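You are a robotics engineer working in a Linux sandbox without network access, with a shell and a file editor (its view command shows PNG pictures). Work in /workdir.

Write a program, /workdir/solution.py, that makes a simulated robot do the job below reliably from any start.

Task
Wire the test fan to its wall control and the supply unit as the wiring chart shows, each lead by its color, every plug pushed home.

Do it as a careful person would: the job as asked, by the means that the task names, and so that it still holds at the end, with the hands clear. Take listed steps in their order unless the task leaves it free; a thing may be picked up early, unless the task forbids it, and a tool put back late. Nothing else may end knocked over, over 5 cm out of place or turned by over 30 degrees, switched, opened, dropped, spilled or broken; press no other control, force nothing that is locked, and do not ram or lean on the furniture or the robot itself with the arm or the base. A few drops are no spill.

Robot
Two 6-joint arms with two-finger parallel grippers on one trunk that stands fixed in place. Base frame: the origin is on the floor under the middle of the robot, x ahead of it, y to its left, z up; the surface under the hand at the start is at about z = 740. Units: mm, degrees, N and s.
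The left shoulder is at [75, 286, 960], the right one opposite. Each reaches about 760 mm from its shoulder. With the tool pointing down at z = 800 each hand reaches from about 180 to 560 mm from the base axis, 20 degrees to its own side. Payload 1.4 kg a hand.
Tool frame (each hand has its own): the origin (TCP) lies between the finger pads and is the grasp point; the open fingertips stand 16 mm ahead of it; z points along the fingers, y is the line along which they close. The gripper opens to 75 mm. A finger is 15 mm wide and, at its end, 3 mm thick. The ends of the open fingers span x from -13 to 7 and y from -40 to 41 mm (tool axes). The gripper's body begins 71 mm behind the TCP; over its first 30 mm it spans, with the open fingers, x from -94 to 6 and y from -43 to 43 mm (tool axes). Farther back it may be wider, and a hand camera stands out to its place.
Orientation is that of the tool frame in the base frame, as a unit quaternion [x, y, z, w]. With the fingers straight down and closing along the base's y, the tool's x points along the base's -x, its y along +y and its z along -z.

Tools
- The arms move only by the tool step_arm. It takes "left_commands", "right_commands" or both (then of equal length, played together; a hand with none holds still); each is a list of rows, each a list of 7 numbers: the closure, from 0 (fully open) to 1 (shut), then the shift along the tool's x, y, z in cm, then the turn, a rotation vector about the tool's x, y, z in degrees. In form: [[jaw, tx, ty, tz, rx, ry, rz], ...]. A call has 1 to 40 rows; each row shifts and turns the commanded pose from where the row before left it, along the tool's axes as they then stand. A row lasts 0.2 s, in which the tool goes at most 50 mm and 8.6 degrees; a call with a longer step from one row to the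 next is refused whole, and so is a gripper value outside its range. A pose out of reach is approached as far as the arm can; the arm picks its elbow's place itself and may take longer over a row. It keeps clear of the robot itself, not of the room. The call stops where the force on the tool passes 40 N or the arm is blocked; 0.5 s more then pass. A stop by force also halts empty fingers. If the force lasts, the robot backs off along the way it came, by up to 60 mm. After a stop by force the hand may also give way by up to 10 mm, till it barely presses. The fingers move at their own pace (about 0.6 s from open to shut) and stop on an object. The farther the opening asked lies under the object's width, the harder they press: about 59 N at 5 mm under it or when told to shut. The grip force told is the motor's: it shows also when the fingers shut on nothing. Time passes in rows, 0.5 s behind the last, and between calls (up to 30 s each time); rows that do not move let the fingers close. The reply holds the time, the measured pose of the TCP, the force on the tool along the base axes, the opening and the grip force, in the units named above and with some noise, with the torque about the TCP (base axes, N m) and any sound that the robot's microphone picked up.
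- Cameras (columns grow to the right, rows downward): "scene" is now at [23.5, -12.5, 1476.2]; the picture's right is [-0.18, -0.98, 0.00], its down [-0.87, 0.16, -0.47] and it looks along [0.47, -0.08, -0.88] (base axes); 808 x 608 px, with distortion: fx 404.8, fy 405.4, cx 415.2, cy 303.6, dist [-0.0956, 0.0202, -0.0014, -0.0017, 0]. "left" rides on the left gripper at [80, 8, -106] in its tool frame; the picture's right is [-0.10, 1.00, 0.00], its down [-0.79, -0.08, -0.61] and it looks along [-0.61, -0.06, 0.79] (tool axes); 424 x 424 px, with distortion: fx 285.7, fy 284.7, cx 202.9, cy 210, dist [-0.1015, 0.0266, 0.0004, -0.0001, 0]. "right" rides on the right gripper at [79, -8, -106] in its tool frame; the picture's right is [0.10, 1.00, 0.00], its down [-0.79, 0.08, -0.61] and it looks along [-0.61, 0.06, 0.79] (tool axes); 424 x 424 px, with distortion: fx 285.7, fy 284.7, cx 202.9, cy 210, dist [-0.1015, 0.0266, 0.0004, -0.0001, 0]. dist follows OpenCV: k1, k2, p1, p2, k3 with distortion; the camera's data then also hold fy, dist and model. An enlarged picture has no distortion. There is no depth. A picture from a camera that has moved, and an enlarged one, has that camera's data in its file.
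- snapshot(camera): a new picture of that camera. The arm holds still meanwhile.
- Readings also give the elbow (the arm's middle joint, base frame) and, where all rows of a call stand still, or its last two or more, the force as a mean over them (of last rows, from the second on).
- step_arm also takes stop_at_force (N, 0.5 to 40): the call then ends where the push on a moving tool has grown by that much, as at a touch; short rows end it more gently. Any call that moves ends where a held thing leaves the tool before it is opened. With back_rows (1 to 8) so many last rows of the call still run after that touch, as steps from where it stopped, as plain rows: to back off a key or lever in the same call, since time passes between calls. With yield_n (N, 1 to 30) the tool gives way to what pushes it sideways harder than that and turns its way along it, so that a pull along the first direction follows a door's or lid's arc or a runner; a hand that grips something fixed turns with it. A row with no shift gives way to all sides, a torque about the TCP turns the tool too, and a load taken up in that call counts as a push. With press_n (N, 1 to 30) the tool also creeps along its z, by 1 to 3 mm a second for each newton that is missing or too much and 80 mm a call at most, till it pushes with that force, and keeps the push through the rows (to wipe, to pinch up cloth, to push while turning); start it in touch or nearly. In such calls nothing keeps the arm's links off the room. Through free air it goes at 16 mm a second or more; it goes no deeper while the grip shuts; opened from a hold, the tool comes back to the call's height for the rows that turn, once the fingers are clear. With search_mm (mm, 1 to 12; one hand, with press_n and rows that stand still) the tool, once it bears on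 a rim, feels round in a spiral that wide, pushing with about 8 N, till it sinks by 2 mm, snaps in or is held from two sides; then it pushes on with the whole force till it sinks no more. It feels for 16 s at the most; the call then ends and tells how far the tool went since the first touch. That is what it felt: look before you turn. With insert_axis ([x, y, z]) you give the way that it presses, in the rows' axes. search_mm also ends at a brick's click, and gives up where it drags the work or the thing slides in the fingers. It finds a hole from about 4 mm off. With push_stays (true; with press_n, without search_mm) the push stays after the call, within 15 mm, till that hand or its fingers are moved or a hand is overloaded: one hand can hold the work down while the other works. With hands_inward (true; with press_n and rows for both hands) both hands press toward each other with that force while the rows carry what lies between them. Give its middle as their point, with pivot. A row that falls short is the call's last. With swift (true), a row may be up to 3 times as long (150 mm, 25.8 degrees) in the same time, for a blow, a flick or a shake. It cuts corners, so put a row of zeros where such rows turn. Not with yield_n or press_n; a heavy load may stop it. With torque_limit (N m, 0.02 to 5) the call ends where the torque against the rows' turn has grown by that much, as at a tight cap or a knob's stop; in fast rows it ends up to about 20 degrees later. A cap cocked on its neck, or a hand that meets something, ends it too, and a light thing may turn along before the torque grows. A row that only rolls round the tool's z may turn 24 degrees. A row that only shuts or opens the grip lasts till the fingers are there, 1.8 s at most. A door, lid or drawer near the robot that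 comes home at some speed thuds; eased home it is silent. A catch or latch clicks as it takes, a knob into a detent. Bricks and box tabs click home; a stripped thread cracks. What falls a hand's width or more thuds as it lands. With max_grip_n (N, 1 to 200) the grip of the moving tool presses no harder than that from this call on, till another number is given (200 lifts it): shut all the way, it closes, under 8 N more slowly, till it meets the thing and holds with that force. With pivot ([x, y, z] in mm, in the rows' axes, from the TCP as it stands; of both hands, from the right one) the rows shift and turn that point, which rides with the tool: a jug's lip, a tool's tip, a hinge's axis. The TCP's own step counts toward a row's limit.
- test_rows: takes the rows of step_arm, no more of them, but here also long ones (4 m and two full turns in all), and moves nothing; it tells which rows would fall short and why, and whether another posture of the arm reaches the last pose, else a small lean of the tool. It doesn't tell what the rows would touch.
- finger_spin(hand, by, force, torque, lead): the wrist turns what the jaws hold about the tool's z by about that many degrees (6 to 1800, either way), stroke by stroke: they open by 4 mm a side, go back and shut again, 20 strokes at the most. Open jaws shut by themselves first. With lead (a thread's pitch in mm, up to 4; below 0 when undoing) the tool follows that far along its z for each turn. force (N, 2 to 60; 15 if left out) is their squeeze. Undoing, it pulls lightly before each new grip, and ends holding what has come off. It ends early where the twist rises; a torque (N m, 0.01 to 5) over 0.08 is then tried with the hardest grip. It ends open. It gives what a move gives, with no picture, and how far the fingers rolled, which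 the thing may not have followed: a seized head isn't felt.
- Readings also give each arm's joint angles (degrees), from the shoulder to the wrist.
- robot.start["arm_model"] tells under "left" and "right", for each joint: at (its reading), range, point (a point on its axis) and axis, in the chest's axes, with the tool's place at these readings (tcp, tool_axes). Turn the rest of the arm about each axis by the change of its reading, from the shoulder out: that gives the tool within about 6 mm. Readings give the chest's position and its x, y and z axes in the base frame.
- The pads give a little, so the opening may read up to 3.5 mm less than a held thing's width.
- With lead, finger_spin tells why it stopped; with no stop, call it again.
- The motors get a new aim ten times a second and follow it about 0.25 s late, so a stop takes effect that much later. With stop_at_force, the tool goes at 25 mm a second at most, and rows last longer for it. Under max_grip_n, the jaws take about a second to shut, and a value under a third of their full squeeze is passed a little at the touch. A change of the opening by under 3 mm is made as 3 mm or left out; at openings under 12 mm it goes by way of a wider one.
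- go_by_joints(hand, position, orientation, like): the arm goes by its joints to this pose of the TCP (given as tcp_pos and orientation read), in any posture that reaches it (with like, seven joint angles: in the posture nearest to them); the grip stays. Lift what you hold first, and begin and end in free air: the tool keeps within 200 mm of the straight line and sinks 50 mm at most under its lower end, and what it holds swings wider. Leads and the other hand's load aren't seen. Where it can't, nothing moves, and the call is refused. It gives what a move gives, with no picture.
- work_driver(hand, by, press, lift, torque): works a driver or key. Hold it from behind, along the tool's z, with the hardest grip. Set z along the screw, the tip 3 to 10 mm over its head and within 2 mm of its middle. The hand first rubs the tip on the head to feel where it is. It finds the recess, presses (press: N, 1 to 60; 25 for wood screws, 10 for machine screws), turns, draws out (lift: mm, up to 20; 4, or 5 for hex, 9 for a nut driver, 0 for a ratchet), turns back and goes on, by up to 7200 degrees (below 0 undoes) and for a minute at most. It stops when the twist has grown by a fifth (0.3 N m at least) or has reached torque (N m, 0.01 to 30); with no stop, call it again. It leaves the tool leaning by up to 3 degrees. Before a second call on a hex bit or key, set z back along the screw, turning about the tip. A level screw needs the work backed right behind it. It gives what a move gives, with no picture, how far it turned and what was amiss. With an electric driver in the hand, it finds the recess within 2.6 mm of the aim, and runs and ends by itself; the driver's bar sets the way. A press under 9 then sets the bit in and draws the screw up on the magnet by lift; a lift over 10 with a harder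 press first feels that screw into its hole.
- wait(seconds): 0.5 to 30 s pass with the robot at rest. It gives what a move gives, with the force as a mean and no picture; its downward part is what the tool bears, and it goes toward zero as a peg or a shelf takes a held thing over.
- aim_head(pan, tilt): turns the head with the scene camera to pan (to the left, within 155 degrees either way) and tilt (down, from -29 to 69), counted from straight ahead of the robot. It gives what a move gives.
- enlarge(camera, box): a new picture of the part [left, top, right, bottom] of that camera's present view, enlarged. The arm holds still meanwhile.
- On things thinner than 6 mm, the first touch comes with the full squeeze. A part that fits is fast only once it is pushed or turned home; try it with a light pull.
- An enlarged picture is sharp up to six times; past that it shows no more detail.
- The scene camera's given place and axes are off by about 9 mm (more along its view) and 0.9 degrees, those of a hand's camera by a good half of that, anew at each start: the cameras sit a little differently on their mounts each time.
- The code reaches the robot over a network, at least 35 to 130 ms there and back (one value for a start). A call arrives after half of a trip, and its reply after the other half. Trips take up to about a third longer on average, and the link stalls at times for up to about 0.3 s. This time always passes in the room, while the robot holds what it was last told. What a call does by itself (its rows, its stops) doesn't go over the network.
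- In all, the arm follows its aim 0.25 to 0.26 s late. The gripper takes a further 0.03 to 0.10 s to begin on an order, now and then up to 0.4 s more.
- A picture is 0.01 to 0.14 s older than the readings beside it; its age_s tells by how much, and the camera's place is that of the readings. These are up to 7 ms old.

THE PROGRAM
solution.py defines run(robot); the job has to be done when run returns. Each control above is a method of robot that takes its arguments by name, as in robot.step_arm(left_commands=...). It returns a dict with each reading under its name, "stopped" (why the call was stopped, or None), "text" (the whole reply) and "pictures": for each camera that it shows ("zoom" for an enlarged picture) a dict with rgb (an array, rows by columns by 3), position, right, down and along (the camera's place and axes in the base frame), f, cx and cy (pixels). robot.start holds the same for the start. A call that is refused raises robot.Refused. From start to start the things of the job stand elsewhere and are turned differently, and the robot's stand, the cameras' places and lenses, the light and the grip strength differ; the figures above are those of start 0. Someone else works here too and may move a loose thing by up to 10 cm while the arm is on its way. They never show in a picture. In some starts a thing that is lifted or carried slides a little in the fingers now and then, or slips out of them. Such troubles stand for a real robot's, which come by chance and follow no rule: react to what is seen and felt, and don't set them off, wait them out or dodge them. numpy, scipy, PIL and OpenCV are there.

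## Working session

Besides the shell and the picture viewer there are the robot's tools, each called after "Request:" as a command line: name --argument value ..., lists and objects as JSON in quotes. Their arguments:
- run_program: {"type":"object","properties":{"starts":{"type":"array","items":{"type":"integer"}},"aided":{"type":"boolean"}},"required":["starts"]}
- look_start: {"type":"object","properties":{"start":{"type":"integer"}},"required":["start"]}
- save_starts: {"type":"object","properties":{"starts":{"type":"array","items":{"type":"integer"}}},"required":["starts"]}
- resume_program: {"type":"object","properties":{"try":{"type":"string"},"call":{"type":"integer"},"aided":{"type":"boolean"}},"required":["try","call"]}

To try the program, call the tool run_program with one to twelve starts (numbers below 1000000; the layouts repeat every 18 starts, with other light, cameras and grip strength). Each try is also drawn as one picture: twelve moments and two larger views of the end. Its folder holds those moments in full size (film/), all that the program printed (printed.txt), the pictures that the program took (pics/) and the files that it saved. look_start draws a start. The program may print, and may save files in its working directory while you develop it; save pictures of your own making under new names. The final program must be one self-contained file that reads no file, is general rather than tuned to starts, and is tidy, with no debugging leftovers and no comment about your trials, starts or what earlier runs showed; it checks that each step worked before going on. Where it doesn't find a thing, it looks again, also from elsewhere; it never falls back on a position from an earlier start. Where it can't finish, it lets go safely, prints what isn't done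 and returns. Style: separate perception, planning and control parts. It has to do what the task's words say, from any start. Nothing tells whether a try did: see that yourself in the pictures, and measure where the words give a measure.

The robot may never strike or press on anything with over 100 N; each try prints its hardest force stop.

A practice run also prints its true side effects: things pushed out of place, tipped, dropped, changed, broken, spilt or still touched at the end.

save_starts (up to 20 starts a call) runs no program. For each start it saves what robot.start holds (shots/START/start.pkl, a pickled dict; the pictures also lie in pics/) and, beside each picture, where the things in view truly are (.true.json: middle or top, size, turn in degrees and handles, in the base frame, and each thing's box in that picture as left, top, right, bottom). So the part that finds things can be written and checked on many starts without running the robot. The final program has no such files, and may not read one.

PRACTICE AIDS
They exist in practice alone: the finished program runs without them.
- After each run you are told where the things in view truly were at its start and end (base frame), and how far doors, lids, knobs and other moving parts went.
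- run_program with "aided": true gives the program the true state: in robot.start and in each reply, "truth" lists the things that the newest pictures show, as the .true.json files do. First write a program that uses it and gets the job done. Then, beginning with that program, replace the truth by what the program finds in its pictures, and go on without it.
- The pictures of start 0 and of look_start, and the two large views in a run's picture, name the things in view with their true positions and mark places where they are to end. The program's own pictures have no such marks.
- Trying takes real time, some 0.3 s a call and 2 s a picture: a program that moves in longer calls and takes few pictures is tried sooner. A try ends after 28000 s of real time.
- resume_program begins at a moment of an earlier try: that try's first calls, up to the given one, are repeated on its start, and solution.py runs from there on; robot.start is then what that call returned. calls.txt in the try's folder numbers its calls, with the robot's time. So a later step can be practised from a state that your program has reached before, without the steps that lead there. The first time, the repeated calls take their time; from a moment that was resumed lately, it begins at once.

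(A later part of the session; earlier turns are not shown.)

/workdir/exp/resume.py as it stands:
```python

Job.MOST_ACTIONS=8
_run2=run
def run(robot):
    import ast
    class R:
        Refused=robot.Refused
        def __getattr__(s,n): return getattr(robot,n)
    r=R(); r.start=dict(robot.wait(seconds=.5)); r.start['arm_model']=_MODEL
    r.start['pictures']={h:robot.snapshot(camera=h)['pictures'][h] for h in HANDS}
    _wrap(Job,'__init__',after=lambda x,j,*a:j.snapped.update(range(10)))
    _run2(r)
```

View /workdir/pics/m.png

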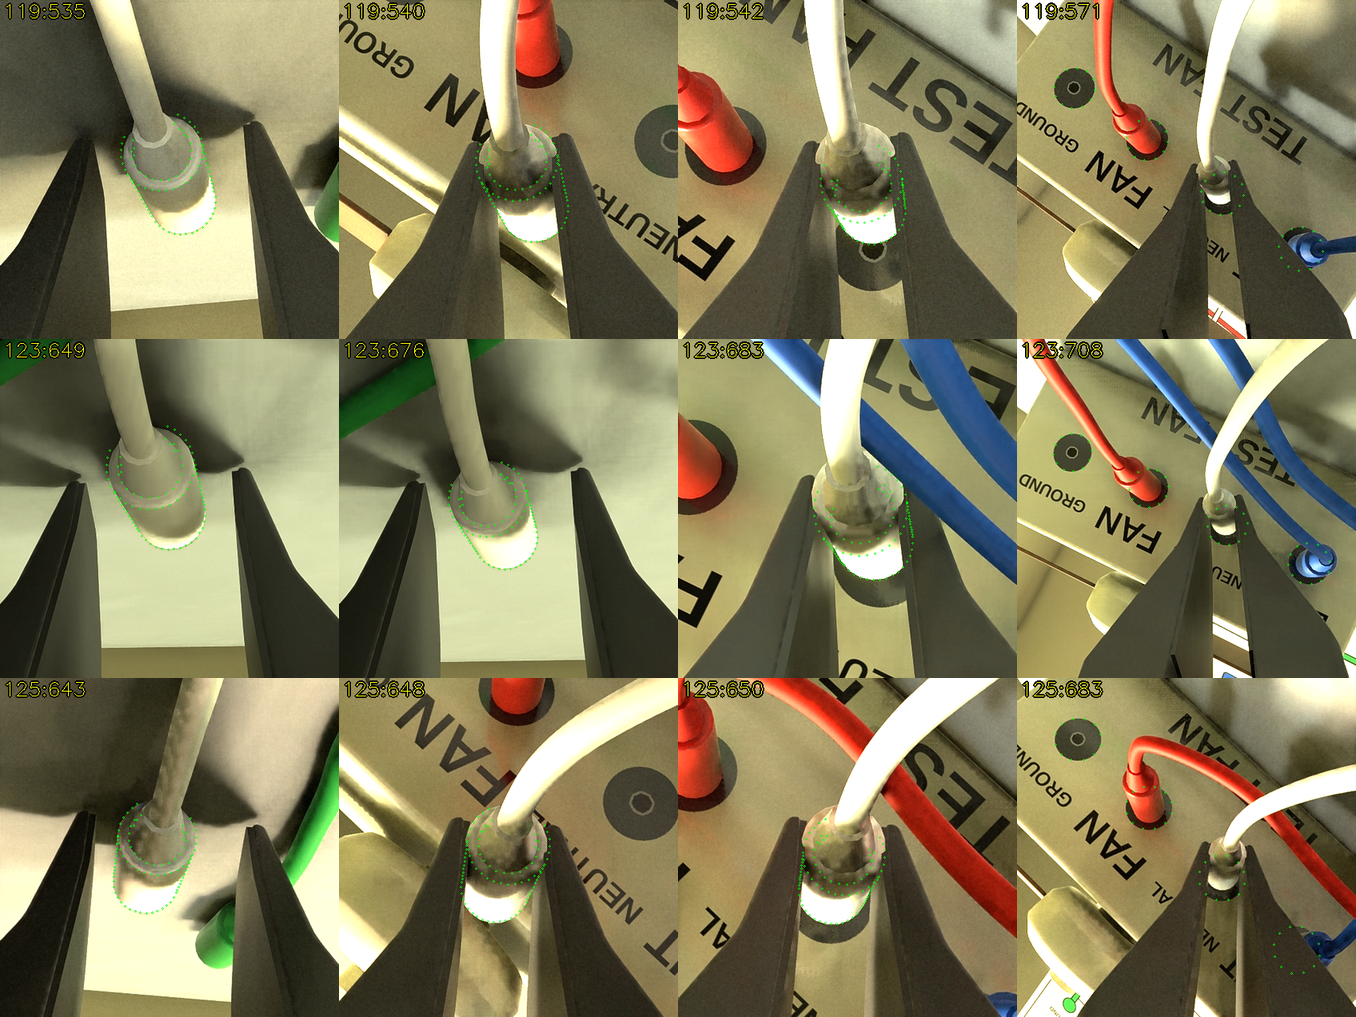

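```bash
cd /workdir && wc -l src/*.py && cat src/p7_control.py
```

```text
    89 src/base.py
    29 src/exp_common.py
   132 src/p1_geometry.py
   198 src/p2_views.py
   324 src/p3_things.py
   166 src/p4_leads.py
   151 src/p5_kinematics.py
   411 src/p6_planner.py
   167 src/p7_control.py
   254 src/p8_skills.py
   208 src/p9_job.py
  2129 total
# ======================================================================================
# Control
# ======================================================================================

class Trouble(Exception):
    """A step didn't work out."""


@contextmanager
def reported(occasion):
    """Tell of a trouble and go on."""
    try:
        yield
    except Trouble as trouble:
        print(f"{occasion}: {trouble}.")


class Link:
    """The robot, with its latest readings and a count of the snaps that it has heard."""

    def __init__(self, robot):
        self.robot, self.reading, self.snaps = robot, robot.start, 0

    def call(self, control, **arguments):
        try:
            reply = getattr(self.robot, control)(**arguments)
        except self.robot.Refused as refusal:
            raise Trouble(f"the robot refused {control}: {refusal}") from refusal
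        if "left_tcp_pos" in reply:
            self.reading = reply
        self.snaps += "snap" in str(reply.get("heard"))
        return reply

    def picture(self, camera, box=None):
        if box is None:
            return self.call("snapshot", camera=camera)["pictures"][camera]
        return self.call("enlarge", camera=camera, box=box)["pictures"]["zoom"]


class Arm:
    """One arm with its gripper and camera. Poses are the heel's true ones, in the bench frame."""
    MOST_ROWS = 40

    def __init__(self, link, hand):
        self.link, self.hand = link, hand
        self.kinematics = Kinematics(link.robot.start, hand)
        self.calibration = Calibration(self.kinematics)
        self.command, self.command_known, self.closure = self.reading, True, 0.0
        self.lens = View(link.robot.start["pictures"][hand])
        self.mount, self.mount_known = inverse(self.reading) @ self.lens.given_pose, False
        self.measure_mount(self.lens)

    @property
    def reading(self):
        position, orientation = (self.link.reading[f"{self.hand}_{name}"] for name in ("tcp_pos", "orientation"))
        return pose_of(position, Rotation.from_quat(orientation).as_matrix()) @ shift(HEEL)

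    @property
    def pose(self):
        return self.calibration.true_pose(self.reading)

    @property
    def lag(self):
        """How far the command lies beyond the reading, along the bench's axes."""
        return self.calibration.base[:3, :3] @ (self.command - self.reading)[:3, 3]

    @property
    def opening(self):
        return self.link.reading[f"{self.hand}_width"]

    def measure_mount(self, view):
        """Find where the camera sits on the hand, from a picture that shows the fingers well."""
        view.pose = self.mount
        mount = fit_camera_mount(view, self.opening)
        if mount is not None:
            self.mount, self.mount_known = mount, True

    def look(self, around=None):
        """A new view of the hand camera, enlarged around these points, and its mask of the fingers."""
        self.lens.pose = self.pose @ self.mount
        box = None if around is None else self.lens.box_around(around)
        view = View(self.link.picture(self.hand, box), self.lens.pose)
        return view, beside_fingers(view, self.pose, self.opening)

    def rows(self, commands):
        tcps = [pose @ shift(-HEEL) for pose in [self.command, *commands]]
        steps = [inverse(before) @ after for before, after in zip(tcps, tcps[1:])]
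        return {f"{self.hand}_commands": [np.r_[self.closure, step[:3, 3] / 10, turn_of(step)].tolist()
                                          for step in steps]}

    def reaches(self, poses):
        """Whether the robot itself holds these poses to be in reach, one after the other."""
        picks = np.unique(np.linspace(0, len(poses) - 1, self.MOST_ROWS).round().astype(int))
        commands = [self.calibration.reading_for(poses[k]) for k in picks]
        return "fall short" not in self.link.call("test_rows", **self.rows(commands))["text"]

    def send(self, commands):
        """Play commands, one a row; they are poses as the motors would read them."""
        for first in range(0, len(commands), self.MOST_ROWS):
            part = commands[first:first + self.MOST_ROWS]
            reply = self.link.call("step_arm", **self.rows(part))
            if reply["stopped"] or "out of reach" in reply["text"]:
                self.command, self.command_known = self.reading, False
                raise Trouble(f"the {self.hand} arm didn't get there: {reply['stopped'] or 'out of reach'}")
            self.command = part[-1]

    def move(self, *poses, speed=30.0):
        """Go through the poses in straight lines, at so many millimetres a row."""
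        commands = [self.command]
        for pose in poses:
            commands += straight_path(commands[-1], self.calibration.reading_for(pose), speed, 7.0)
        self.send(commands[1:])

    def move_by(self, way, speed=4.0):
        """Shift the command, so that the lead it has against the joints' friction is kept."""
        goal = shift(way @ self.calibration.base[:3, :3]) @ self.command
        self.send(straight_path(self.command, goal, speed, 7.0))

    def travel(self, room, goal, carrying=False):
        poses, _ = room.route(self.calibration, self.calibration.true_pose(self.command), goal, carrying)
        self.move(*poses, speed=22 if carrying else 40)

    def park(self, room):
        """Draw the arm back out of the view and out of the other arm's way."""
        self.calibration.passing[:] = 0
        parked = self.calibration.pose_at(PARKED)
        with suppress(Trouble):
            self.travel(room, parked)
        if not self.command_known:
            command = self.calibration.reading_for(parked)
            tcp = command @ shift(-HEEL)
            reply = self.link.call("go_by_joints", hand=self.hand, position=tcp[:3, 3].tolist(),
                                   orientation=Rotation.from_matrix(tcp[:3, :3]).as_quat().tolist(),
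                                   like=np.insert(PARKED, 2, 0).tolist())
            if reply["stopped"]:
                self.command = self.reading
                raise Trouble(f"the {self.hand} arm didn't get back: {reply['stopped']}")
            self.command, self.command_known = command, True

    def settle(self, pose, tolerance):
        """Go to a pose nearby and make up for what the joints' friction holds back."""
        self.move(pose, speed=10)
        for _ in range(3):
            miss = pose[:3, 3] - self.pose[:3, 3]
            if length(miss) > tolerance:
                self.move_by(0.8 * miss)

    def push(self, pose, force, point):
        """Hold a pose while this point of the heel frame pushes with a force."""
        goal = self.kinematics.pushing(self.calibration.reading_for(pose), force @ self.calibration.base[:3, :3], point)
        self.send(straight_path(self.command, goal, 20, 5, at_least=2))

    def ease_off(self):
        """Take a push back, in two stages, as the arm straightens out."""
        for share in (0.7, 1.0):
            path = straight_path(self.command, self.reading, 20, 5, at_least=2)
            self.send(path[:int(np.ceil(share * len(path)))])

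    def set_opening(self, opening):
        """The opening to take up in the next move."""
        self.closure = 1 - opening / FULL_OPENING

    def open_to(self, opening):
        self.set_opening(opening)
        self.send([self.command] * 2)
```

```bash
cd /workdir && cat src/p8_skills.py
```

```text
PLUG_WIDTHS, THINNEST_HOLD = (8.5, 12.3), 0.4  # what the gripper reads on a plug alone, and at least on a cord
SEEN_WELL, SEEN_ROUGHLY = (0.4, 0.1, 0.1, 0.3, 0.3, 0.3), (0.5, 0.5, 0.5, 0.3, 1.0, 0.3)
AT_PLUG, AT_CORD = (4, 4, 1, 1e3, 1e3, 1e3), (12, 12, 1.5, 1e3, 1e3, 1e3)
STRADDLED, GRIPPED = (10, 3.5, 2.5, 5, 2.5), (8, 0.5, 2.5, 6, 1.5)  # how far a plug may be off its place in the hand


def take_bearings(arm, plugs, reach):
    """Learn from the sockets in view, beside these plugs, where the hand truly is; tells whether they showed."""
    view, free = arm.look()
    correction = find_sockets(view, free * view.beside(map(plug_solid, plugs)), reach)
    if correction is not None:
        arm.calibration.learn(arm.reading, correction @ arm.pose, SEEN_ROUGHLY)
    return correction is not None


def touch_down(arm, height):
    """Lower the hand from about this height over the bench till its fingertips rest on it."""
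    arm.move_by(-Z * (height + arm.lag[2] + 3))
    for _ in range(9):
        before = arm.pose[2, 3]
        arm.move_by(-Z * 2.5)
        if arm.lag[2] < -6 and before - arm.pose[2, 3] < 1.0:
            return
    raise Trouble("the fingertips don't meet the bench")


def learn_place(arm, heel, spread):
    """Take in that the hand has got to the place of this planned pose, unless the lead has been moved since."""
    if length((arm.pose - heel)[:3, 3] * (1, 1, 2)) < 16:
        arm.calibration.learn(arm.reading, pose_of(heel[:3, 3], arm.pose[:3, :3]), spread)


def look_in_hand(arm):
    """A close view, in the heel frame, of what is between the fingers, and its mask of them."""
    view, _ = arm.look(box_corners(body_middle(arm.pose @ inverse(PLUG_GRASP)), (24, 15, 15)))
    view.pose = arm.mount
    return view, beside_fingers(view, np.eye(4), arm.opening, 0.2)


def plug_in_hand(looks, spread):
    plug = fit_plug_in_hand(looks, inverse(PLUG_GRASP), spread)
    if plug is None:
        raise Trouble("no plug shows between the fingers")
    return plug


def off_grasp(plug):
    """How far a plug in the heel frame lies ahead of, left of and above its place in the grasp."""
    return moved(PLUG_GRASP @ plug, PLUG_PIVOT) - PLUG_PIVOT


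def take_plug(arm, colour, mapped, sure):
    """From over a lying plug, take it in the grasp for plugging in; if the map is sure, even unseen.

    The hand's camera looks along the plug, so in that direction the map counts unless it is far off.
    """
    plug = mapped
    for height, reach, swing, far_off in ((55, 34, 24, 13), (24, 16, 8, 25)):
        arm.move(shift(Z * height) @ plug @ PLUG_GRASP, speed=20)
        seen = sight_plug(*arm.look(box_corners(body_middle(plug), (reach + 25, reach + 25, 15))), colour, plug, reach, swing)
        if seen is not None:
            along = (plug - seen)[:3, 3] @ seen[:3, 0]
            plug = seen @ shift(X * along * (abs(along) < far_off))
        elif plug is mapped and not sure:
            raise Trouble(f"the {colour} plug isn't where it was seen")
    goal = plug @ PLUG_GRASP
    for tolerance in (2.5, 3.0, 4.0, 5.0):
        arm.settle(shift(Z * 7) @ goal, 1.5)
        touch_down(arm, 7)
        ahead, left, above = off_grasp(plug_in_hand([look_in_hand(arm)], STRADDLED))
        if abs(ahead) < tolerance and above > -2.8:
            break
        goal = pose_of(arm.pose[:3, 3] + plug[:3, :3] @ (0.8 * ahead, left, min(above, 0)), goal[:3, :3])
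        arm.move_by(Z * 14, speed=7)
        if above < -2.8:  # a fingertip stands on a cord
            arm.set_opening(RELEASE_OPENING)
    else:
        raise Trouble(f"the fingers don't get down beside the {colour} plug")
    arm.open_to(0)
    if not PLUG_WIDTHS[0] < arm.opening < PLUG_WIDTHS[1]:
        raise Trouble(f"the fingers didn't close on the {colour} plug alone")
    learn_place(arm, mapped @ PLUG_GRASP, AT_PLUG)


def take_lead(arm, colour, heel, leads, sure):
    """From over a lead, take it as planned; gives the shift between the plan and what the hand found."""
    found = np.eye(4)
    for height, reach, needed in ((55, 30, not sure), (18, 10, False)):
        arm.move(shift(Z * height) @ found @ heel, speed=20)
        view, free = arm.look(box_corners((found @ heel)[:3, 3], (2 * reach + 20, 2 * reach + 20, 10)))
        view.pose = inverse(found) @ view.pose
        way = sight_leads(view, free, leads, colour, heel[:3, 3], reach)
        if way is not None:
            found = found @ shift(way)
        elif needed:
            raise Trouble(f"the {colour} lead isn't where it was seen")
    arm.settle(shift(Z * 12) @ found @ heel, 1.5)
    touch_down(arm, 7)
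    arm.open_to(0)
    if arm.opening < THINNEST_HOLD:
        raise Trouble(f"the fingers missed the {colour} lead")
    learn_place(arm, heel, AT_CORD)
    return shift((arm.pose - heel)[:3, 3])


def lay_down(arm, room, heel):
    """Carry what the hand holds to this pose on the bench, but don't press on cords that may lie there."""
    arm.travel(room, HOVER @ heel, carrying=True)
    arm.move(shift(Z * 14) @ heel, speed=14)
    arm.settle(shift(Z * 5) @ heel, 2.0)


class Insertion:
    """Putting the plug in an arm's hand into a socket, watched by that hand's camera.

    Places, ways and forces are given in the frame of the plug's seat.
    """
    AIMS = ((0, 0), (0, 2.2), (0, -2.2), (2.2, 0), (-2.2, 0), (0, 4), (0, -4))
    FEELING_FORCE, FIRM, SURELY_IN = 4.5, 22.0, 6.0
    PUSHES = (9, 12, 15, 18, 20, 22, 24, 26, 28, 30, 32, 32, 32, 32)

    def __init__(self, arm, socket, roll, other_plugs):
        self.arm, self.socket, self.seat, self.other_plugs = arm, socket, seat(socket, roll), other_plugs
        self.plug, self.snaps = inverse(PLUG_GRASP), arm.link.snaps

    @property
    def snapped(self):
        return self.arm.link.snaps > self.snaps

    def on_axis(self, x):
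        """Where a point of the plug's axis is."""
        return moved(inverse(self.seat) @ self.arm.pose @ self.plug, X * x)

    @property
    def tip(self):
        return self.on_axis(PIN_LENGTH)

    @property
    def sight(self):
        """The way from the camera to the pin's tip, for a millimetre into the socket."""
        way = moved(inverse(self.plug), self.arm.mount[:3, 3]) - X * PIN_LENGTH
        return way / way[0]

    @property
    def spot(self):
        """The place on the unit's face that the pin's tip covers in the camera's view."""
        return self.tip - self.sight * self.tip[0]

    def pose_with_tip(self, tip):
        return self.seat @ shift(tip - X * PIN_LENGTH) @ inverse(self.plug)

    def push(self, tip, force):
        self.arm.push(self.pose_with_tip(tip), self.seat[:3, :3] @ force, moved(self.plug, X * PIN_LENGTH))

    def watch(self):
        """Correct the hand's pose by the rings around the socket."""
        arm, sockets = self.arm, sockets_around(self.socket)
        if arm.opening < PLUG_WIDTHS[0]:
            raise Trouble("the plug slipped out of the fingers")
        view, free = arm.look(np.concatenate([box_corners(centre, (1, 15, 15)) for centre in SOCKETS[sockets]]))
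        free *= view.beside(map(plug_solid, [arm.pose @ self.plug, *self.other_plugs]))
        correction = track_sockets(view, free, sockets)
        if correction is not None:
            arm.calibration.learn(arm.reading, correction @ arm.pose, SEEN_WELL, lasting=False)

    def line_up(self):
        """Bring the plug before the socket. Two looks against different backgrounds tell how it sits in the hand."""
        looks = [look_in_hand(self.arm)]
        self.plug = plug_in_hand(looks, GRIPPED)
        self.arm.move(self.pose_with_tip(-19 * self.sight), self.pose_with_tip(-14 * self.sight), speed=8)
        self.plug = plug_in_hand([*looks, look_in_hand(self.arm)], GRIPPED)

    def take_hold(self, gap):
        """Grip the plug that stands out of the socket by this gap."""
        plug = self.seat @ shift(-X * gap)
        self.arm.settle(plug @ PLUG_GRASP @ OFF_PLUG, 1.5)
        take_bearings(self.arm, [plug, *self.other_plugs], 8)
        self.arm.settle(plug @ PLUG_GRASP, 1.0)
        self.arm.open_to(0)
        self.watch()
        self.plug = inverse(self.arm.pose) @ plug

    def approach(self):
        """Bring the pin to the socket along the camera's line of sight, where its distance doesn't matter."""
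        depths = [-np.inf] * 2
        for _ in range(24):
            self.watch()
            depths.append(self.tip[0])
            if self.tip[0] > 14 or (self.tip[0] > -8 and self.arm.lag[0] > 5 and depths[-1] - depths[-3] < 1.5):
                self.plug = self.plug @ shift(self.sight * (np.clip(self.tip[0], -1, 4.5) - self.tip[0]))
                return
            advance = 3.5 if self.tip[0] < -8 else 2.2 if length(self.spot) < 1.5 else 0.7
            self.arm.move_by(self.seat[:3, :3] @ (advance * self.sight - 0.7 * self.spot))
        raise Trouble("the pin doesn't reach the socket")

    def feel_for_hole(self):
        """Steer the pin over the ring under a light push, till it sinks or is held from the sides."""
        touched, aims, sideways = self.tip[0], [np.r_[0, aim] for aim in self.AIMS], 0.6
        for _ in range(24):
            before, way = self.spot, aims[0] - self.spot
            if self.tip[0] > 3 and length(way) < 2:
                return
            self.push(self.tip + way, X * self.FEELING_FORCE + sideways * unit(way))
            self.watch()
            if self.tip[0] > min(self.SURELY_IN, touched + 4.5) or sideways > 3.5:
                return
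            if (aims[0] - self.spot) @ unit(way) < 0.5:
                aims, sideways = aims[1:], max(0.6, sideways - 0.6)
            elif (self.spot - before) @ unit(way) < 0.5:
                sideways += 0.6
            if not aims:
                break
        raise Trouble("the pin doesn't find the hole")

    def press_home(self):
        """Push harder and harder, steering the plug's rear into line, till it snaps in; then seat it firmly."""
        steering = np.zeros(3)
        for force in self.PUSHES:
            self.push(X * (self.tip[0] + 4), X * force + steering)
            if self.snapped:
                return self.push(X * (self.tip[0] + 4), X * np.clip(self.FIRM, force + 2, force + 5) + steering)
            self.watch()
            if force >= self.FIRM and self.tip[0] > PIN_LENGTH - 0.3:
                return
            if force >= 15 and self.tip[0] < 4.5 + over(length(self.tip[1:]), 2):
                raise Trouble("the pin isn't in the hole")
            astray = self.on_axis(PLUG_GRASP[0, 3]) * (0, 1, 1)
            steering = np.clip(steering - 0.6 * over(length(astray), 0.7) * unit(astray), -5, 5)
        raise Trouble("the plug doesn't snap in")

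    def pull_out(self):
        """Pull harder and harder till the socket lets the plug go; tells whether it did."""
        for force in (self.FEELING_FORCE, *self.PUSHES[:5]):
            if self.tip[0] > -5:
                self.push(X * (self.tip[0] - 4), -X * force)
        self.arm.ease_off()
        return self.tip[0] < 0

    def attempt(self, *steps):
        """Go through these steps and ease off; tells whether the socket now holds the plug against a light pull."""
        with reported(f"At socket {self.socket + 1}"):
            for step in steps:
                step()
        self.arm.ease_off()
        if self.snapped:
            return True
        self.watch()
        depth = self.tip[0]
        if not self.SURELY_IN + 2 < depth < PIN_LENGTH + 3:
            self.arm.move_by(-X * 20)
            self.arm.ease_off()
        return self.tip[0] > depth - 8
```

```bash
cd /workdir && cat src/p9_job.py; cat mk.sh mkr.sh; cat exp/short.py
```

```text
# ======================================================================================
# Job
# ======================================================================================

class Job:
    """Looks at the bench, does the best next action, and so on till every plug is home."""
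    MOST_ACTIONS = 60
    HEAD_AIMS = ((0, 55), (-45, 55), (45, 55), (0, 35))
    SEEN_HOME, SEEN_OUT = 0.0, 3.0  # gaps up to which a plug looks home, without and with a snap heard

    def __init__(self, robot):
        self.link = Link(robot)
        self.arms = {hand: Arm(self.link, hand) for hand in HANDS}
        self.scene, self.leads, self.gaps, self.snapped = None, [], {}, set()
        self.oriented, self.history = set(), History()

    @property
    def room(self):
        return Room(self.gaps)

    @property
    def undone(self):
        return [socket for socket in range(len(SOCKETS)) if self.gaps.get(socket) != 0]

    def plugs_beside(self, socket=None):
        return [shift(SOCKETS[other] - X * gap) for other, gap in self.gaps.items() if other != socket]

    def close_up(self, centre, half):
        return View(self.link.picture("scene", self.scene.box_around(box_corners(centre, half))), self.scene.pose)

    def find_bench(self, first_aim=None):
        """Place the scene camera in the bench frame; gives the base's pose there."""
        for aim in (first_aim, *self.HEAD_AIMS):
            if aim:
                self.link.call("aim_head", pan=aim[0], tilt=aim[1])
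            self.scene = View(self.link.picture("scene"))
            for guess in guess_benches(self.scene):
                self.scene.pose = inverse(guess) @ self.scene.given_pose
                correction = confirm_bench(self.close_up(SOCKETS.mean(0), (30, 300, 60)))
                if correction is not None:
                    self.scene.pose = correction @ self.scene.pose
                    bench = guess @ inverse(correction)
                    return inverse(level_pose((*bench[:2, 3], BENCH_TOP), heading(bench[:3, 0])))
        raise Trouble("the units with their sockets don't show anywhere")

    def check_sockets(self):
        """See which sockets hold a plug, and by what gap each plug stands out.

        A plug that wasn't heard to snap in counts as home only once it has had a second push.
        """
        self.gaps = {}
        for sockets in UNIT_SOCKETS:
            view = self.close_up(SOCKETS[sockets].mean(0) - X * 20, (40, 100, 10))
            for socket in sockets:
                gap = socket_gap(view, socket)
                if gap is not None:
                    pushed = self.history.tried[PushHome, socket]
                    home = gap <= self.SEEN_OUT if socket in self.snapped else gap <= self.SEEN_HOME and pushed
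                    self.gaps[socket] = 0 if home else max(gap, 0.5)
        self.snapped -= set(self.undone)

    def survey(self):
        """See, with both arms parked, how the plugs sit and the leads lie."""
        self.check_sockets()
        view = top_view([self.close_up((-100, y, 0), (200, 175, 1)) for y in (70, -250, -570)])
        hands = [moved(arm.pose, hand_outline(FULL_OPENING)) for arm in self.arms.values()]
        body = moved(self.scene.pose @ inverse(self.scene.given_pose), box_corners(Z * ROBOT_BODY[2], (*ROBOT_BODY[:2] + 18, 1)))
        self.leads = find_leads(view, view.beside([body, *hands]), {socket: WIRING[socket] for socket in self.gaps})

    def next_action(self):
        """The best action whose whole route the robot holds to be in reach; None if there is none."""
        calibrations = {hand: arm.calibration for hand, arm in self.arms.items() if hand in self.oriented}
        planner = Planner(calibrations, WIRING, self.leads, self.gaps, self.history)
        for action in planner.actions():
            route = planner.whole_route(action)
            if route is not None and self.arms[action.hand].reaches(route):
                return action
        return None

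    def orient(self, arm):
        """Let an arm learn from several views of the sockets how its readings are off."""
        arm.set_opening(FULL_OPENING)
        for pose in self.room.outlooks(arm.calibration):
            if arm.reaches(self.room.route(arm.calibration, arm.pose, pose)[0]):
                arm.travel(self.room, pose)
                if not arm.mount_known:
                    arm.measure_mount(View(self.link.picture(arm.hand)))
                if take_bearings(arm, self.plugs_beside(), 19 if arm.hand in self.oriented else 75):
                    self.oriented.add(arm.hand)

    def seen_before(self, heel):
        """Whether the lead still lies where it was missed, so that nobody has moved it and the map is sure."""
        return self.history.missed(heel[:3, 3]) > 0

    def relay(self, arm, action):
        arm.set_opening(action.opening)
        arm.travel(self.room, HOVER @ action.taken)
        try:
            found = take_lead(arm, action.colour, action.taken, self.leads, self.seen_before(action.taken))
            arm.move(shift(Z * 35) @ arm.pose, speed=12)
            lay_down(arm, self.room, found @ action.laid)
        finally:
            arm.open_to(action.opening)
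        for socket, colour in enumerate(WIRING):
            self.history.tried[PlugIn, socket] *= colour != action.colour

    def plug_in(self, arm, action):
        (above, taken), (before, _) = action.stations
        others = self.plugs_beside(action.socket)
        arm.set_opening(PLUG_OPENING)
        arm.travel(self.room, above)
        take_plug(arm, action.colour, action.plug, self.seen_before(taken))
        if action.back:
            arm.move(shift(Z * 5) @ arm.pose, shift(Z * 5 - action.back * action.plug[:3, 0]) @ arm.pose, speed=7)
        arm.move(HOVER @ arm.pose, speed=14)
        insertion = Insertion(arm, action.socket, action.roll, others)
        for _ in range(3):
            arm.travel(self.room, before, carrying=True)
            take_bearings(arm, [*others, arm.pose @ inverse(PLUG_GRASP)], 16)
            insertion.line_up()
            if insertion.attempt(insertion.approach, insertion.feel_for_hole, insertion.press_home):
                return self.leave_plug(arm, action, insertion)
        raise Trouble(f"the {action.colour} plug doesn't go into its socket")

    def push_home(self, arm, action):
        """A plug that jams time after time may have a cord behind it; it is taken out for a fresh start."""
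        (before, _), = action.stations
        arm.set_opening(RELEASE_OPENING)
        arm.travel(self.room, before)
        take_bearings(arm, self.plugs_beside(), 16)
        insertion = Insertion(arm, action.socket, action.roll, self.plugs_beside(action.socket))
        with reported(f"At socket {action.socket + 1}"):
            insertion.take_hold(action.gap)
            insertion.attempt(insertion.press_home)
            jammed = not insertion.snapped and action.gap >= self.SEEN_OUT
            if jammed and self.history.tried[PushHome, action.socket] % 3 == 2 and insertion.pull_out():
                return
        self.leave_plug(arm, action, insertion)

    def leave_plug(self, arm, action, insertion):
        if insertion.snapped:
            self.snapped.add(action.socket)
        arm.open_to(RELEASE_OPENING)
        arm.move(arm.pose @ OFF_PLUG, speed=7)

    def withdraw(self, arm):
        """Lay down what the hand still holds, and park the arm."""
        if arm.closure == 1:
            with reported("While laying a plug down"):
                if arm.opening > THINNEST_HOLD and arm.pose[2, 3] > 20:
                    arm.move(shift((-25, 0, 15)) @ arm.pose, speed=10)
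                    spot = np.clip(arm.pose[:3, 3], (BENCH_FRONT + 100, -550, BODY_RADIUS), (-90, 100, BODY_RADIUS))
                    lay_down(arm, self.room, level_pose(spot, heading(arm.pose[:3, 2])) @ PLUG_GRASP)
        for _ in range(3):
            with reported("While lifting the hand"):
                if arm.opening < CORD_OPENING - 2:
                    arm.open_to(RELEASE_OPENING)
                x, _, z = arm.pose[:3, 3]
                if z < (150 if x > -60 else 45):
                    arm.move((STAND_OFF if x > -60 and z > 20 else HOVER) @ arm.pose, speed=15)
            with reported("While parking"):
                return arm.park(self.room)
        raise Trouble(f"the {arm.hand} arm can't be drawn back")

    def do(self, action):
        arm, (_, taken) = self.arms[action.hand], action.stations[0]
        self.history.note(action)
        try:
            {PlugIn: self.plug_in, PushHome: self.push_home, Relay: self.relay}[type(action)](arm, action)
        except Trouble as trouble:
            print(f"With the {action.colour} lead: {trouble}.")
            self.history.misses.append(taken[:3, 3])
        finally:
            self.withdraw(arm)

    def work(self):
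        for arm in reversed(self.arms.values()):
            arm.move(*arm.calibration.joint_path(arm.pose, arm.calibration.pose_at(PARKED)))
        base = self.find_bench()
        for arm in self.arms.values():
            arm.calibration.base = base
            with reported("While taking bearings"):
                self.orient(arm)
            self.withdraw(arm)
        pan = self.link.reading["head pan, tilt"][0]
        other_aims = [(pan - 25, 55), (pan + 25, 55), (pan, 68)]
        self.survey()
        for _ in range(self.MOST_ACTIONS):
            if not self.undone:
                return
            action = self.next_action()
            if action is not None:
                self.do(action)
            elif other_aims:
                self.find_bench(other_aims.pop())
            else:
                raise Trouble("no way shows to get at the remaining plugs")
            self.survey()


def run(robot):
    job = Job(robot)
    with reported("Giving up"):
        job.work()
    for socket in job.undone:
        print(f"Not done: no {WIRING[socket]} plug is home in socket {socket + 1} from the left.")
    if not job.undone:
        print("All ten plugs are home.")
#!/bin/sh
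# mk.sh [final]: build solution.py
cd /workdir; if [ "$1" = final ]; then cat src/p*.py > solution.py; else cat src/p*.py exp/logger.py exp/hooks.py $1 > solution.py; fi; python3 -m py_compile solution.py; python3 -m pyflakes solution.py 2>/dev/null
#!/bin/sh
# mkr.sh 020_109 N: build for resume_program with N actions
cd /workdir; ./mk.sh exp/resume.py
python3 - $1 $2 >> solution.py <<'EOP'
import pickle,sys,json
m=pickle.load(open('runs/%s/start.pkl'%sys.argv[1].replace('_','_start'),'rb'))['arm_model']
print('_MODEL=%r\nJob.MOST_ACTIONS=%s'%(json.loads(json.dumps(m,default=lambda a:a.tolist())),sys.argv[2]))
EOP
python3 -m py_compile solution.py
Job.MOST_ACTIONS=34
```

```bash
cd /workdir && cat src/p1_geometry.py src/p2_views.py
```

```text
"""Wire the test fan, its wall control and the supply unit as the wiring chart shows.

Parts: geometry, perception, planning, control, job. Units are mm, degrees, N and s.
A pose is a 4 x 4 matrix. The frames used besides the robot's base and tool frames:
  bench: origin on the bench top under the leftmost socket, x into the sockets, y left, z up;
  plug:  origin in the middle of the body's front face, x along the pin;
  heel:  the tool's axes, with the origin between the fingertips' rear corners.
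"""
from collections import Counter
from contextlib import contextmanager, suppress
from dataclasses import dataclass
from itertools import product

import cv2
import numpy as np
from scipy import ndimage
from scipy.spatial import cKDTree
from scipy.spatial.transform import Rotation

# ======================================================================================
# Geometry
# ======================================================================================

HANDS = ("left", "right")
COLOURS = ("blue", "black", "red", "white", "green")
X, Y, Z = np.eye(3)

BENCH_TOP = 740.0
BENCH_FRONT, BENCH_LEFT, BENCH_RIGHT = -270.0, 200.0, -715.0
SOCKET_HEIGHT, RING_RADIUS = 44.0, 9.0
SOCKETS = np.array([[0, -y, SOCKET_HEIGHT] for y in (0, 40, 80, 170, 210, 250, 350, 390, 430, 470)])
UNIT_SOCKETS = ([0, 1, 2], [3, 4, 5], [6, 7, 8, 9])  # the supply unit, the wall control and the fan
WIRING = ("green", "white", "black", "black", "red", "blue", "blue", "white", "red", "green")
UNIT_HEIGHT, UNIT_DEPTH = 85.0, 60.0
# Centres and half sizes of the supply unit, the wall control, its knobs, the fan, its blades and its hub.
FIXTURES = np.array([[(30, -40, 42.5), (30, 64, 42.5)], [(30, -210, 42.5), (30, 64, 42.5)],
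                     [(35, -210, 91), (14, 44, 6)], [(30, -410, 42.5), (30, 88, 42.5)],
                     [(30, -410, 97), (20, 95, 12)], [(30, -410, 106), (30, 30, 21)]])
CHART_SPACE, WALL_SPACE = [(250, -250, 140), (130, 450, 140)], [(0, -1020, 0), (2000, 300, 2000)]
ROBOT_BODY = np.array([155, 422, 846])  # how far it reaches from the base frame's origin
LABEL_CENTRE, LABEL_SIZE = np.array([30.0, -40.0, UNIT_HEIGHT]), (100.0, 40.0)

PIN_LENGTH, PIN_RADIUS = 14.0, 1.5
BODY_LENGTH, BODY_RADIUS = 30.0, 6.0
SLEEVE_LENGTH, SLEEVE_RADII = 11.0, (4.4, 2.8)
PLUG_TAIL = -X * (BODY_LENGTH + SLEEVE_LENGTH)
CORD_RADIUS, CORD_STEP = 2.0, 4.0
CORD_LENGTHS = {"black": 340, "blue": 340, "red": 420, "white": 520, "green": 600}
CORD_ARCH = (0, 30, 165, 230), (SOCKET_HEIGHT, 39, 9, CORD_RADIUS)  # a cord's heights, so far from a seated plug

HEEL = np.array([6.0, 0.0, 16.0])
FULL_OPENING = 75.0


def unit(vector):
    vector = np.asarray(vector, float)
    return vector / np.maximum(np.linalg.norm(vector, axis=-1, keepdims=True), 1e-12)


def length(vector):
    return np.linalg.norm(vector, axis=-1)


def pose_of(position, rotation):
    pose = np.eye(4)
    pose[:3, :3], pose[:3, 3] = rotation, position
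    return pose


def shift(vector):
    return pose_of(vector, np.eye(3))


def turn(rotation_vector):
    """A turn about the origin; the vector's length is the angle."""
    return pose_of(0, cv2.Rodrigues(np.radians(np.asarray(rotation_vector, float)))[0])


def turn_of(pose):
    return Rotation.from_matrix(pose[:3, :3]).as_rotvec(degrees=True)


def inverse(pose):
    return pose_of(-pose[:3, :3].T @ pose[:3, 3], pose[:3, :3].T)


def moved(pose, points):
    return np.asarray(points, float) @ pose[:3, :3].T + pose[:3, 3]


def placed(poses, points):
    """The points as each of many poses moves them."""
    return points @ np.swapaxes(poses[..., :3, :3], -1, -2) + poses[..., None, :3, 3]


def nudge(change, pivot=(0, 0, 0)):
    """A turn by change[3:] about the pivot, followed by a shift by change[:3]."""
    pivot = np.asarray(pivot, float)
    return shift(pivot + change[:3]) @ turn(change[3:]) @ shift(-pivot)


def heading(vector):
    return np.degrees(np.arctan2(vector[..., 1], vector[..., 0]))


def wrapped(angle):
    return (angle + 180) % 360 - 180


def level_way(yaw):
    return np.stack([np.cos(np.radians(yaw)), np.sin(np.radians(yaw)), np.zeros(np.shape(yaw))], -1)


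def level_pose(position, yaw):
    """The upright pose, or poses, at these positions and with these headings."""
    pose = np.zeros(np.shape(yaw) + (4, 4)) + np.eye(4)
    pose[..., :3, 0], pose[..., :3, 1], pose[..., :3, 3] = level_way(yaw), level_way(yaw + 90), position
    return pose


def over(value, limit=0.0):
    """By how much a value passes a limit."""
    return np.maximum(value - limit, 0)


def straight_path(start, end, step_mm, step_degrees, at_least=1):
    """Evenly spaced poses after start, up to and including end."""
    way, twist = end[:3, 3] - start[:3, 3], turn_of(inverse(start) @ end)
    count = int(np.ceil(max(at_least, length(way) / step_mm, length(twist) / step_degrees)))
    return [shift(way * k / count) @ start @ turn(twist * k / count) for k in range(1, count + 1)]


# ======================================================================================
# Perception
# ======================================================================================

class View:
    """A picture, its lens and the camera's pose in the frame that the caller works in."""

    def __init__(self, picture, pose=None):
        self.rgb = np.asarray(picture["rgb"])
        self.log = np.log(self.rgb.astype(np.float32) + 12)
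        self.size = np.array(self.rgb.shape[1::-1])
        self.focus = np.array([picture["f"], picture.get("fy", picture["f"])], float)
        self.centre = np.array([picture["cx"], picture["cy"]], float)
        self.distortion = np.array(picture.get("dist", np.zeros(5)), float)
        axes = np.column_stack([picture[name] for name in ("right", "down", "along")])
        self.given_pose = pose_of(picture["position"], Rotation.from_matrix(axes).as_matrix())
        self.pose = self.given_pose if pose is None else pose
        self.local_level = cv2.blur(self.rgb.mean(2, dtype=np.float32), (41, 41)) + 20
        self.vivids = {}

    def vivid(self, sigma):
        """The smoothed logarithm of the picture, with its colours enhanced."""
        if sigma not in self.vivids:
            image = blurred(self.log, sigma)
            self.vivids[sigma] = image + 1.5 * (image - image.mean(2, keepdims=True))
        return self.vivids[sigma]

    def even(self, sigma):
        """The smoothed picture, divided by its local brightness."""
        return blurred(self.rgb.astype(np.float32), sigma) / self.local_level[..., None]

    def project(self, points):
        local = (np.asarray(points, float) - self.pose[:3, 3]) @ self.pose[:3, :3]
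        depth = np.maximum(local[..., 2], 1.0)
        x, y = np.clip(local[..., 0] / depth, -3, 3), np.clip(local[..., 1] / depth, -3, 3)
        k1, k2, p1, p2, k3 = self.distortion
        r2 = x * x + y * y
        gain = 1 + r2 * (k1 + r2 * (k2 + r2 * k3))
        bent = [x * gain + 2 * p1 * x * y + p2 * (r2 + 2 * x * x),
                y * gain + p1 * (r2 + 2 * y * y) + 2 * p2 * x * y]
        return np.stack(bent, -1) * self.focus + self.centre

    def rays(self, pixels):
        flat = ((np.asarray(pixels, float) - self.centre) / self.focus).reshape(-1, 1, 2)
        flat = cv2.undistortPoints(flat, np.eye(3), self.distortion).reshape(-1, 2)
        return unit(np.column_stack([flat, np.ones(len(flat))]) @ self.pose[:3, :3].T)

    def at_height(self, pixels, height):
        rays = self.rays(pixels)
        return self.pose[:3, 3] + rays * (height - self.pose[2, 3]) / np.minimum(rays[:, 2:], -0.05)

    def pixels_per_mm(self, point):
        return self.focus[0] / max(moved(inverse(self.pose), point)[2], 1.0)

    def contains(self, pixels, margin=3):
        return np.all((pixels >= margin) & (pixels <= self.size - 1 - margin), axis=-1)

    def beside(self, solids):
        """A mask that is 0 on the convex solids, each given by its corners, and 1 elsewhere."""
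        free = np.ones(self.rgb.shape[:2], np.float32)
        for solid in solids:
            cv2.fillConvexPoly(free, cv2.convexHull(np.rint(self.project(solid)).astype(np.int32)), 0)
        return free

    def box_around(self, points):
        """The box to enlarge for these points: the picture's shape, six times at the most."""
        pixels = self.project(points)
        low, high = pixels.min(0), pixels.max(0)
        half = np.clip(np.max((high - low) / self.size), 1 / 6, 1) * self.size / 2
        middle = np.clip((low + high) / 2, half, self.size - half)
        return [int(round(v)) for v in (*(middle - half), *(middle + half))]


def blurred(image, sigma):
    return cv2.GaussianBlur(image, (0, 0), sigma)


def sampled(image, pixels):
    """The image's values at sub-pixel places, given as an array of any shape."""
    flat = np.asarray(pixels, np.float32).reshape(-1, 2)
    padded = np.resize(flat, (len(flat) // 256 + 1, 256, 2))
    values = cv2.remap(image, padded, None, cv2.INTER_LINEAR, borderMode=cv2.BORDER_REPLICATE)
    return values.reshape((-1,) + image.shape[2:])[:len(flat)].reshape(np.shape(pixels)[:-1] + image.shape[2:])


def grid(*axes):
    """All combinations of the axes' values; the last dimension holds the coordinates."""
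    return np.stack(np.meshgrid(*axes, indexing="ij"), -1).astype(float)


def box_corners(centre, half):
    return np.asarray(centre) + grid(*[(-1, 1)] * 3).reshape(-1, 3) * half


@dataclass
class Fit:
    """The result of fit_outline; found tells for each point whether an edge lies on it."""
    values: np.ndarray
    spread: np.ndarray
    used: np.ndarray
    found: np.ndarray

    @property
    def support(self):
        return self.found.sum() / max(self.used.sum(), 1)


def fit_outline(image, outline, values, prior, spread, reaches, faint):
    """Move a model's outline onto the image's edges by robust least squares.

    outline(values) gives the pixels, their outward normals and which of them to use. An image
    of one channel must rise outward at the edges; in a colour image any change counts.
    """
    values, spread = np.array(values, float), np.asarray(spread, float)
    for reach in reaches:
        pixels, normals, used = outline(values)
        steps = np.arange(-reach - 1, reach + 1.01, 0.25)
        profile = sampled(image, pixels[:, None] + steps[:, None] * normals[:, None])
        slope, steps = (profile[:, 8:] - profile[:, :-8]) / 2, steps[4:-4]
        slope = length(slope) / np.sqrt(3) if slope.ndim == 3 else slope
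        is_peak = np.zeros(slope.shape, bool)
        is_peak[:, 1:-1] = (slope[:, 1:-1] >= slope[:, :-2]) & (slope[:, 1:-1] > slope[:, 2:])
        merit = np.sqrt(np.maximum(slope, 0)) * is_peak * np.exp(-0.5 * (steps / reach) ** 2)
        best = merit.argmax(1)
        strength = (slope * is_peak)[np.arange(len(best)), best]
        trust = used * np.clip(strength / faint - 0.5, 0, 1)
        slopes = np.column_stack([np.sum((outline(values + step)[0] - pixels) * normals, 1) / 0.01
                                  for step in np.eye(len(values)) * 0.01])
        change, tolerance = np.zeros(len(values)), 0.25 * reach
        for _ in range(5):
            miss = steps[best] - slopes @ change
            weight = trust / (tolerance ** 2 + miss ** 2) ** 2 * tolerance ** 2
            information = slopes.T @ (slopes * weight[:, None]) + np.diag(spread ** -2.0)
            change = np.linalg.solve(information, slopes.T @ (weight * steps[best]) + (prior - values) / spread ** 2)
        values += change
    found = (trust > 0.5) & (np.abs(miss) < 2 * tolerance)
    return Fit(values, np.sqrt(np.diag(np.linalg.inv(information))), used, found)


def image_normals(view, points, tangents, outward):
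    """The pixels of points on a curve, and the curve's normals there in the picture."""
    pixels = view.project(points)
    along = unit(view.project(points + 0.05 * tangents) - pixels)
    normals = along[:, ::-1] * (1, -1)
    side = np.sum((view.project(points + 0.05 * outward) - pixels) * normals, 1)
    return pixels, normals * np.where(side < 0, -1, 1)[:, None]


# ---------------------------------------- sockets -------------------------------------

RING_WAYS = np.array([[0, np.cos(a), np.sin(a)] for a in np.radians(np.arange(0, 360, 10))])


def search_rings(view, sockets, free, reach, changes):
    """The change of the bench's pose under which most ring edges show, by a coarse search."""
    pivot = SOCKETS[sockets].mean(0)
    ys = np.arange(SOCKETS[sockets, 1].min() - reach - 12, SOCKETS[sockets, 1].max() + reach + 13)
    zs = SOCKET_HEIGHT + np.arange(-reach - 12, reach + 13)
    face = grid([0], ys, zs)[0]
    grey = blurred(view.log.mean(2), max(0.6, 0.4 * view.pixels_per_mm(pivot)))
    offsets = grid(np.arange(-12, 13), np.arange(-12, 13))
    ring = unit(offsets) * np.exp(-0.5 * (length(offsets) - RING_RADIUS) ** 2)[..., None]
    ring = (ring / length(ring).sum()).astype(np.float32)
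    best_score, best_change = -np.inf, None
    for change in changes:
        pixels = view.project(moved(nudge(change, pivot), face))
        slope = np.stack(np.gradient(blurred(sampled(grey, pixels), 0.7)), -1)
        slope *= (view.contains(pixels) * sampled(free, pixels) / (length(slope) + 0.025))[..., None]
        response = sum(cv2.filter2D(slope[..., k], -1, ring[..., k]) for k in range(2))
        response = blurred(cv2.dilate(np.maximum(response, 0) ** 2, np.ones((3, 3))), 1.0)
        starts = np.rint(SOCKETS[sockets, 1] - ys[0] - reach).astype(int)
        total = sum(response[k:k + 2 * reach + 1, 12:-12] for k in starts)
        if total.max() > best_score:
            found = np.array([reach, *np.unravel_index(total.argmax(), total.shape)]) - reach
            best_score = total.max()
            best_change = change + np.r_[turn(change[3:])[:3, :3] @ found, 0, 0, 0]
    return best_change


def fit_rings(view, sockets, free, change, spread):
    """Refine a change of the bench's pose, about the sockets' middle, on the rings' edges."""
    pivot = SOCKETS[sockets].mean(0)
    outward = np.tile(RING_WAYS, (len(sockets), 1))
    rims = np.repeat(SOCKETS[sockets], len(RING_WAYS), 0) + RING_RADIUS * outward
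    scale = view.pixels_per_mm(pivot)

    def outline(values):
        pose = nudge(values[:6], pivot)
        ways = outward @ pose[:3, :3].T
        points = moved(pose, rims) + values[6] * ways
        pixels, normals = image_normals(view, points, np.cross(pose[:3, 0], ways), ways)
        return pixels, normals, view.contains(pixels) & (sampled(free, pixels) > 0.99)

    reaches = [max(2.0, mm * scale) for mm in (3.5, 2.5, 1.8, 1.2, 0.8, 0.6, 0.6)]
    grey = blurred(view.log.mean(2), max(0.7, 0.3 * scale))
    return fit_outline(grey, outline, np.r_[change, 0], 0, np.r_[spread, 0.1], reaches, 0.02)
```

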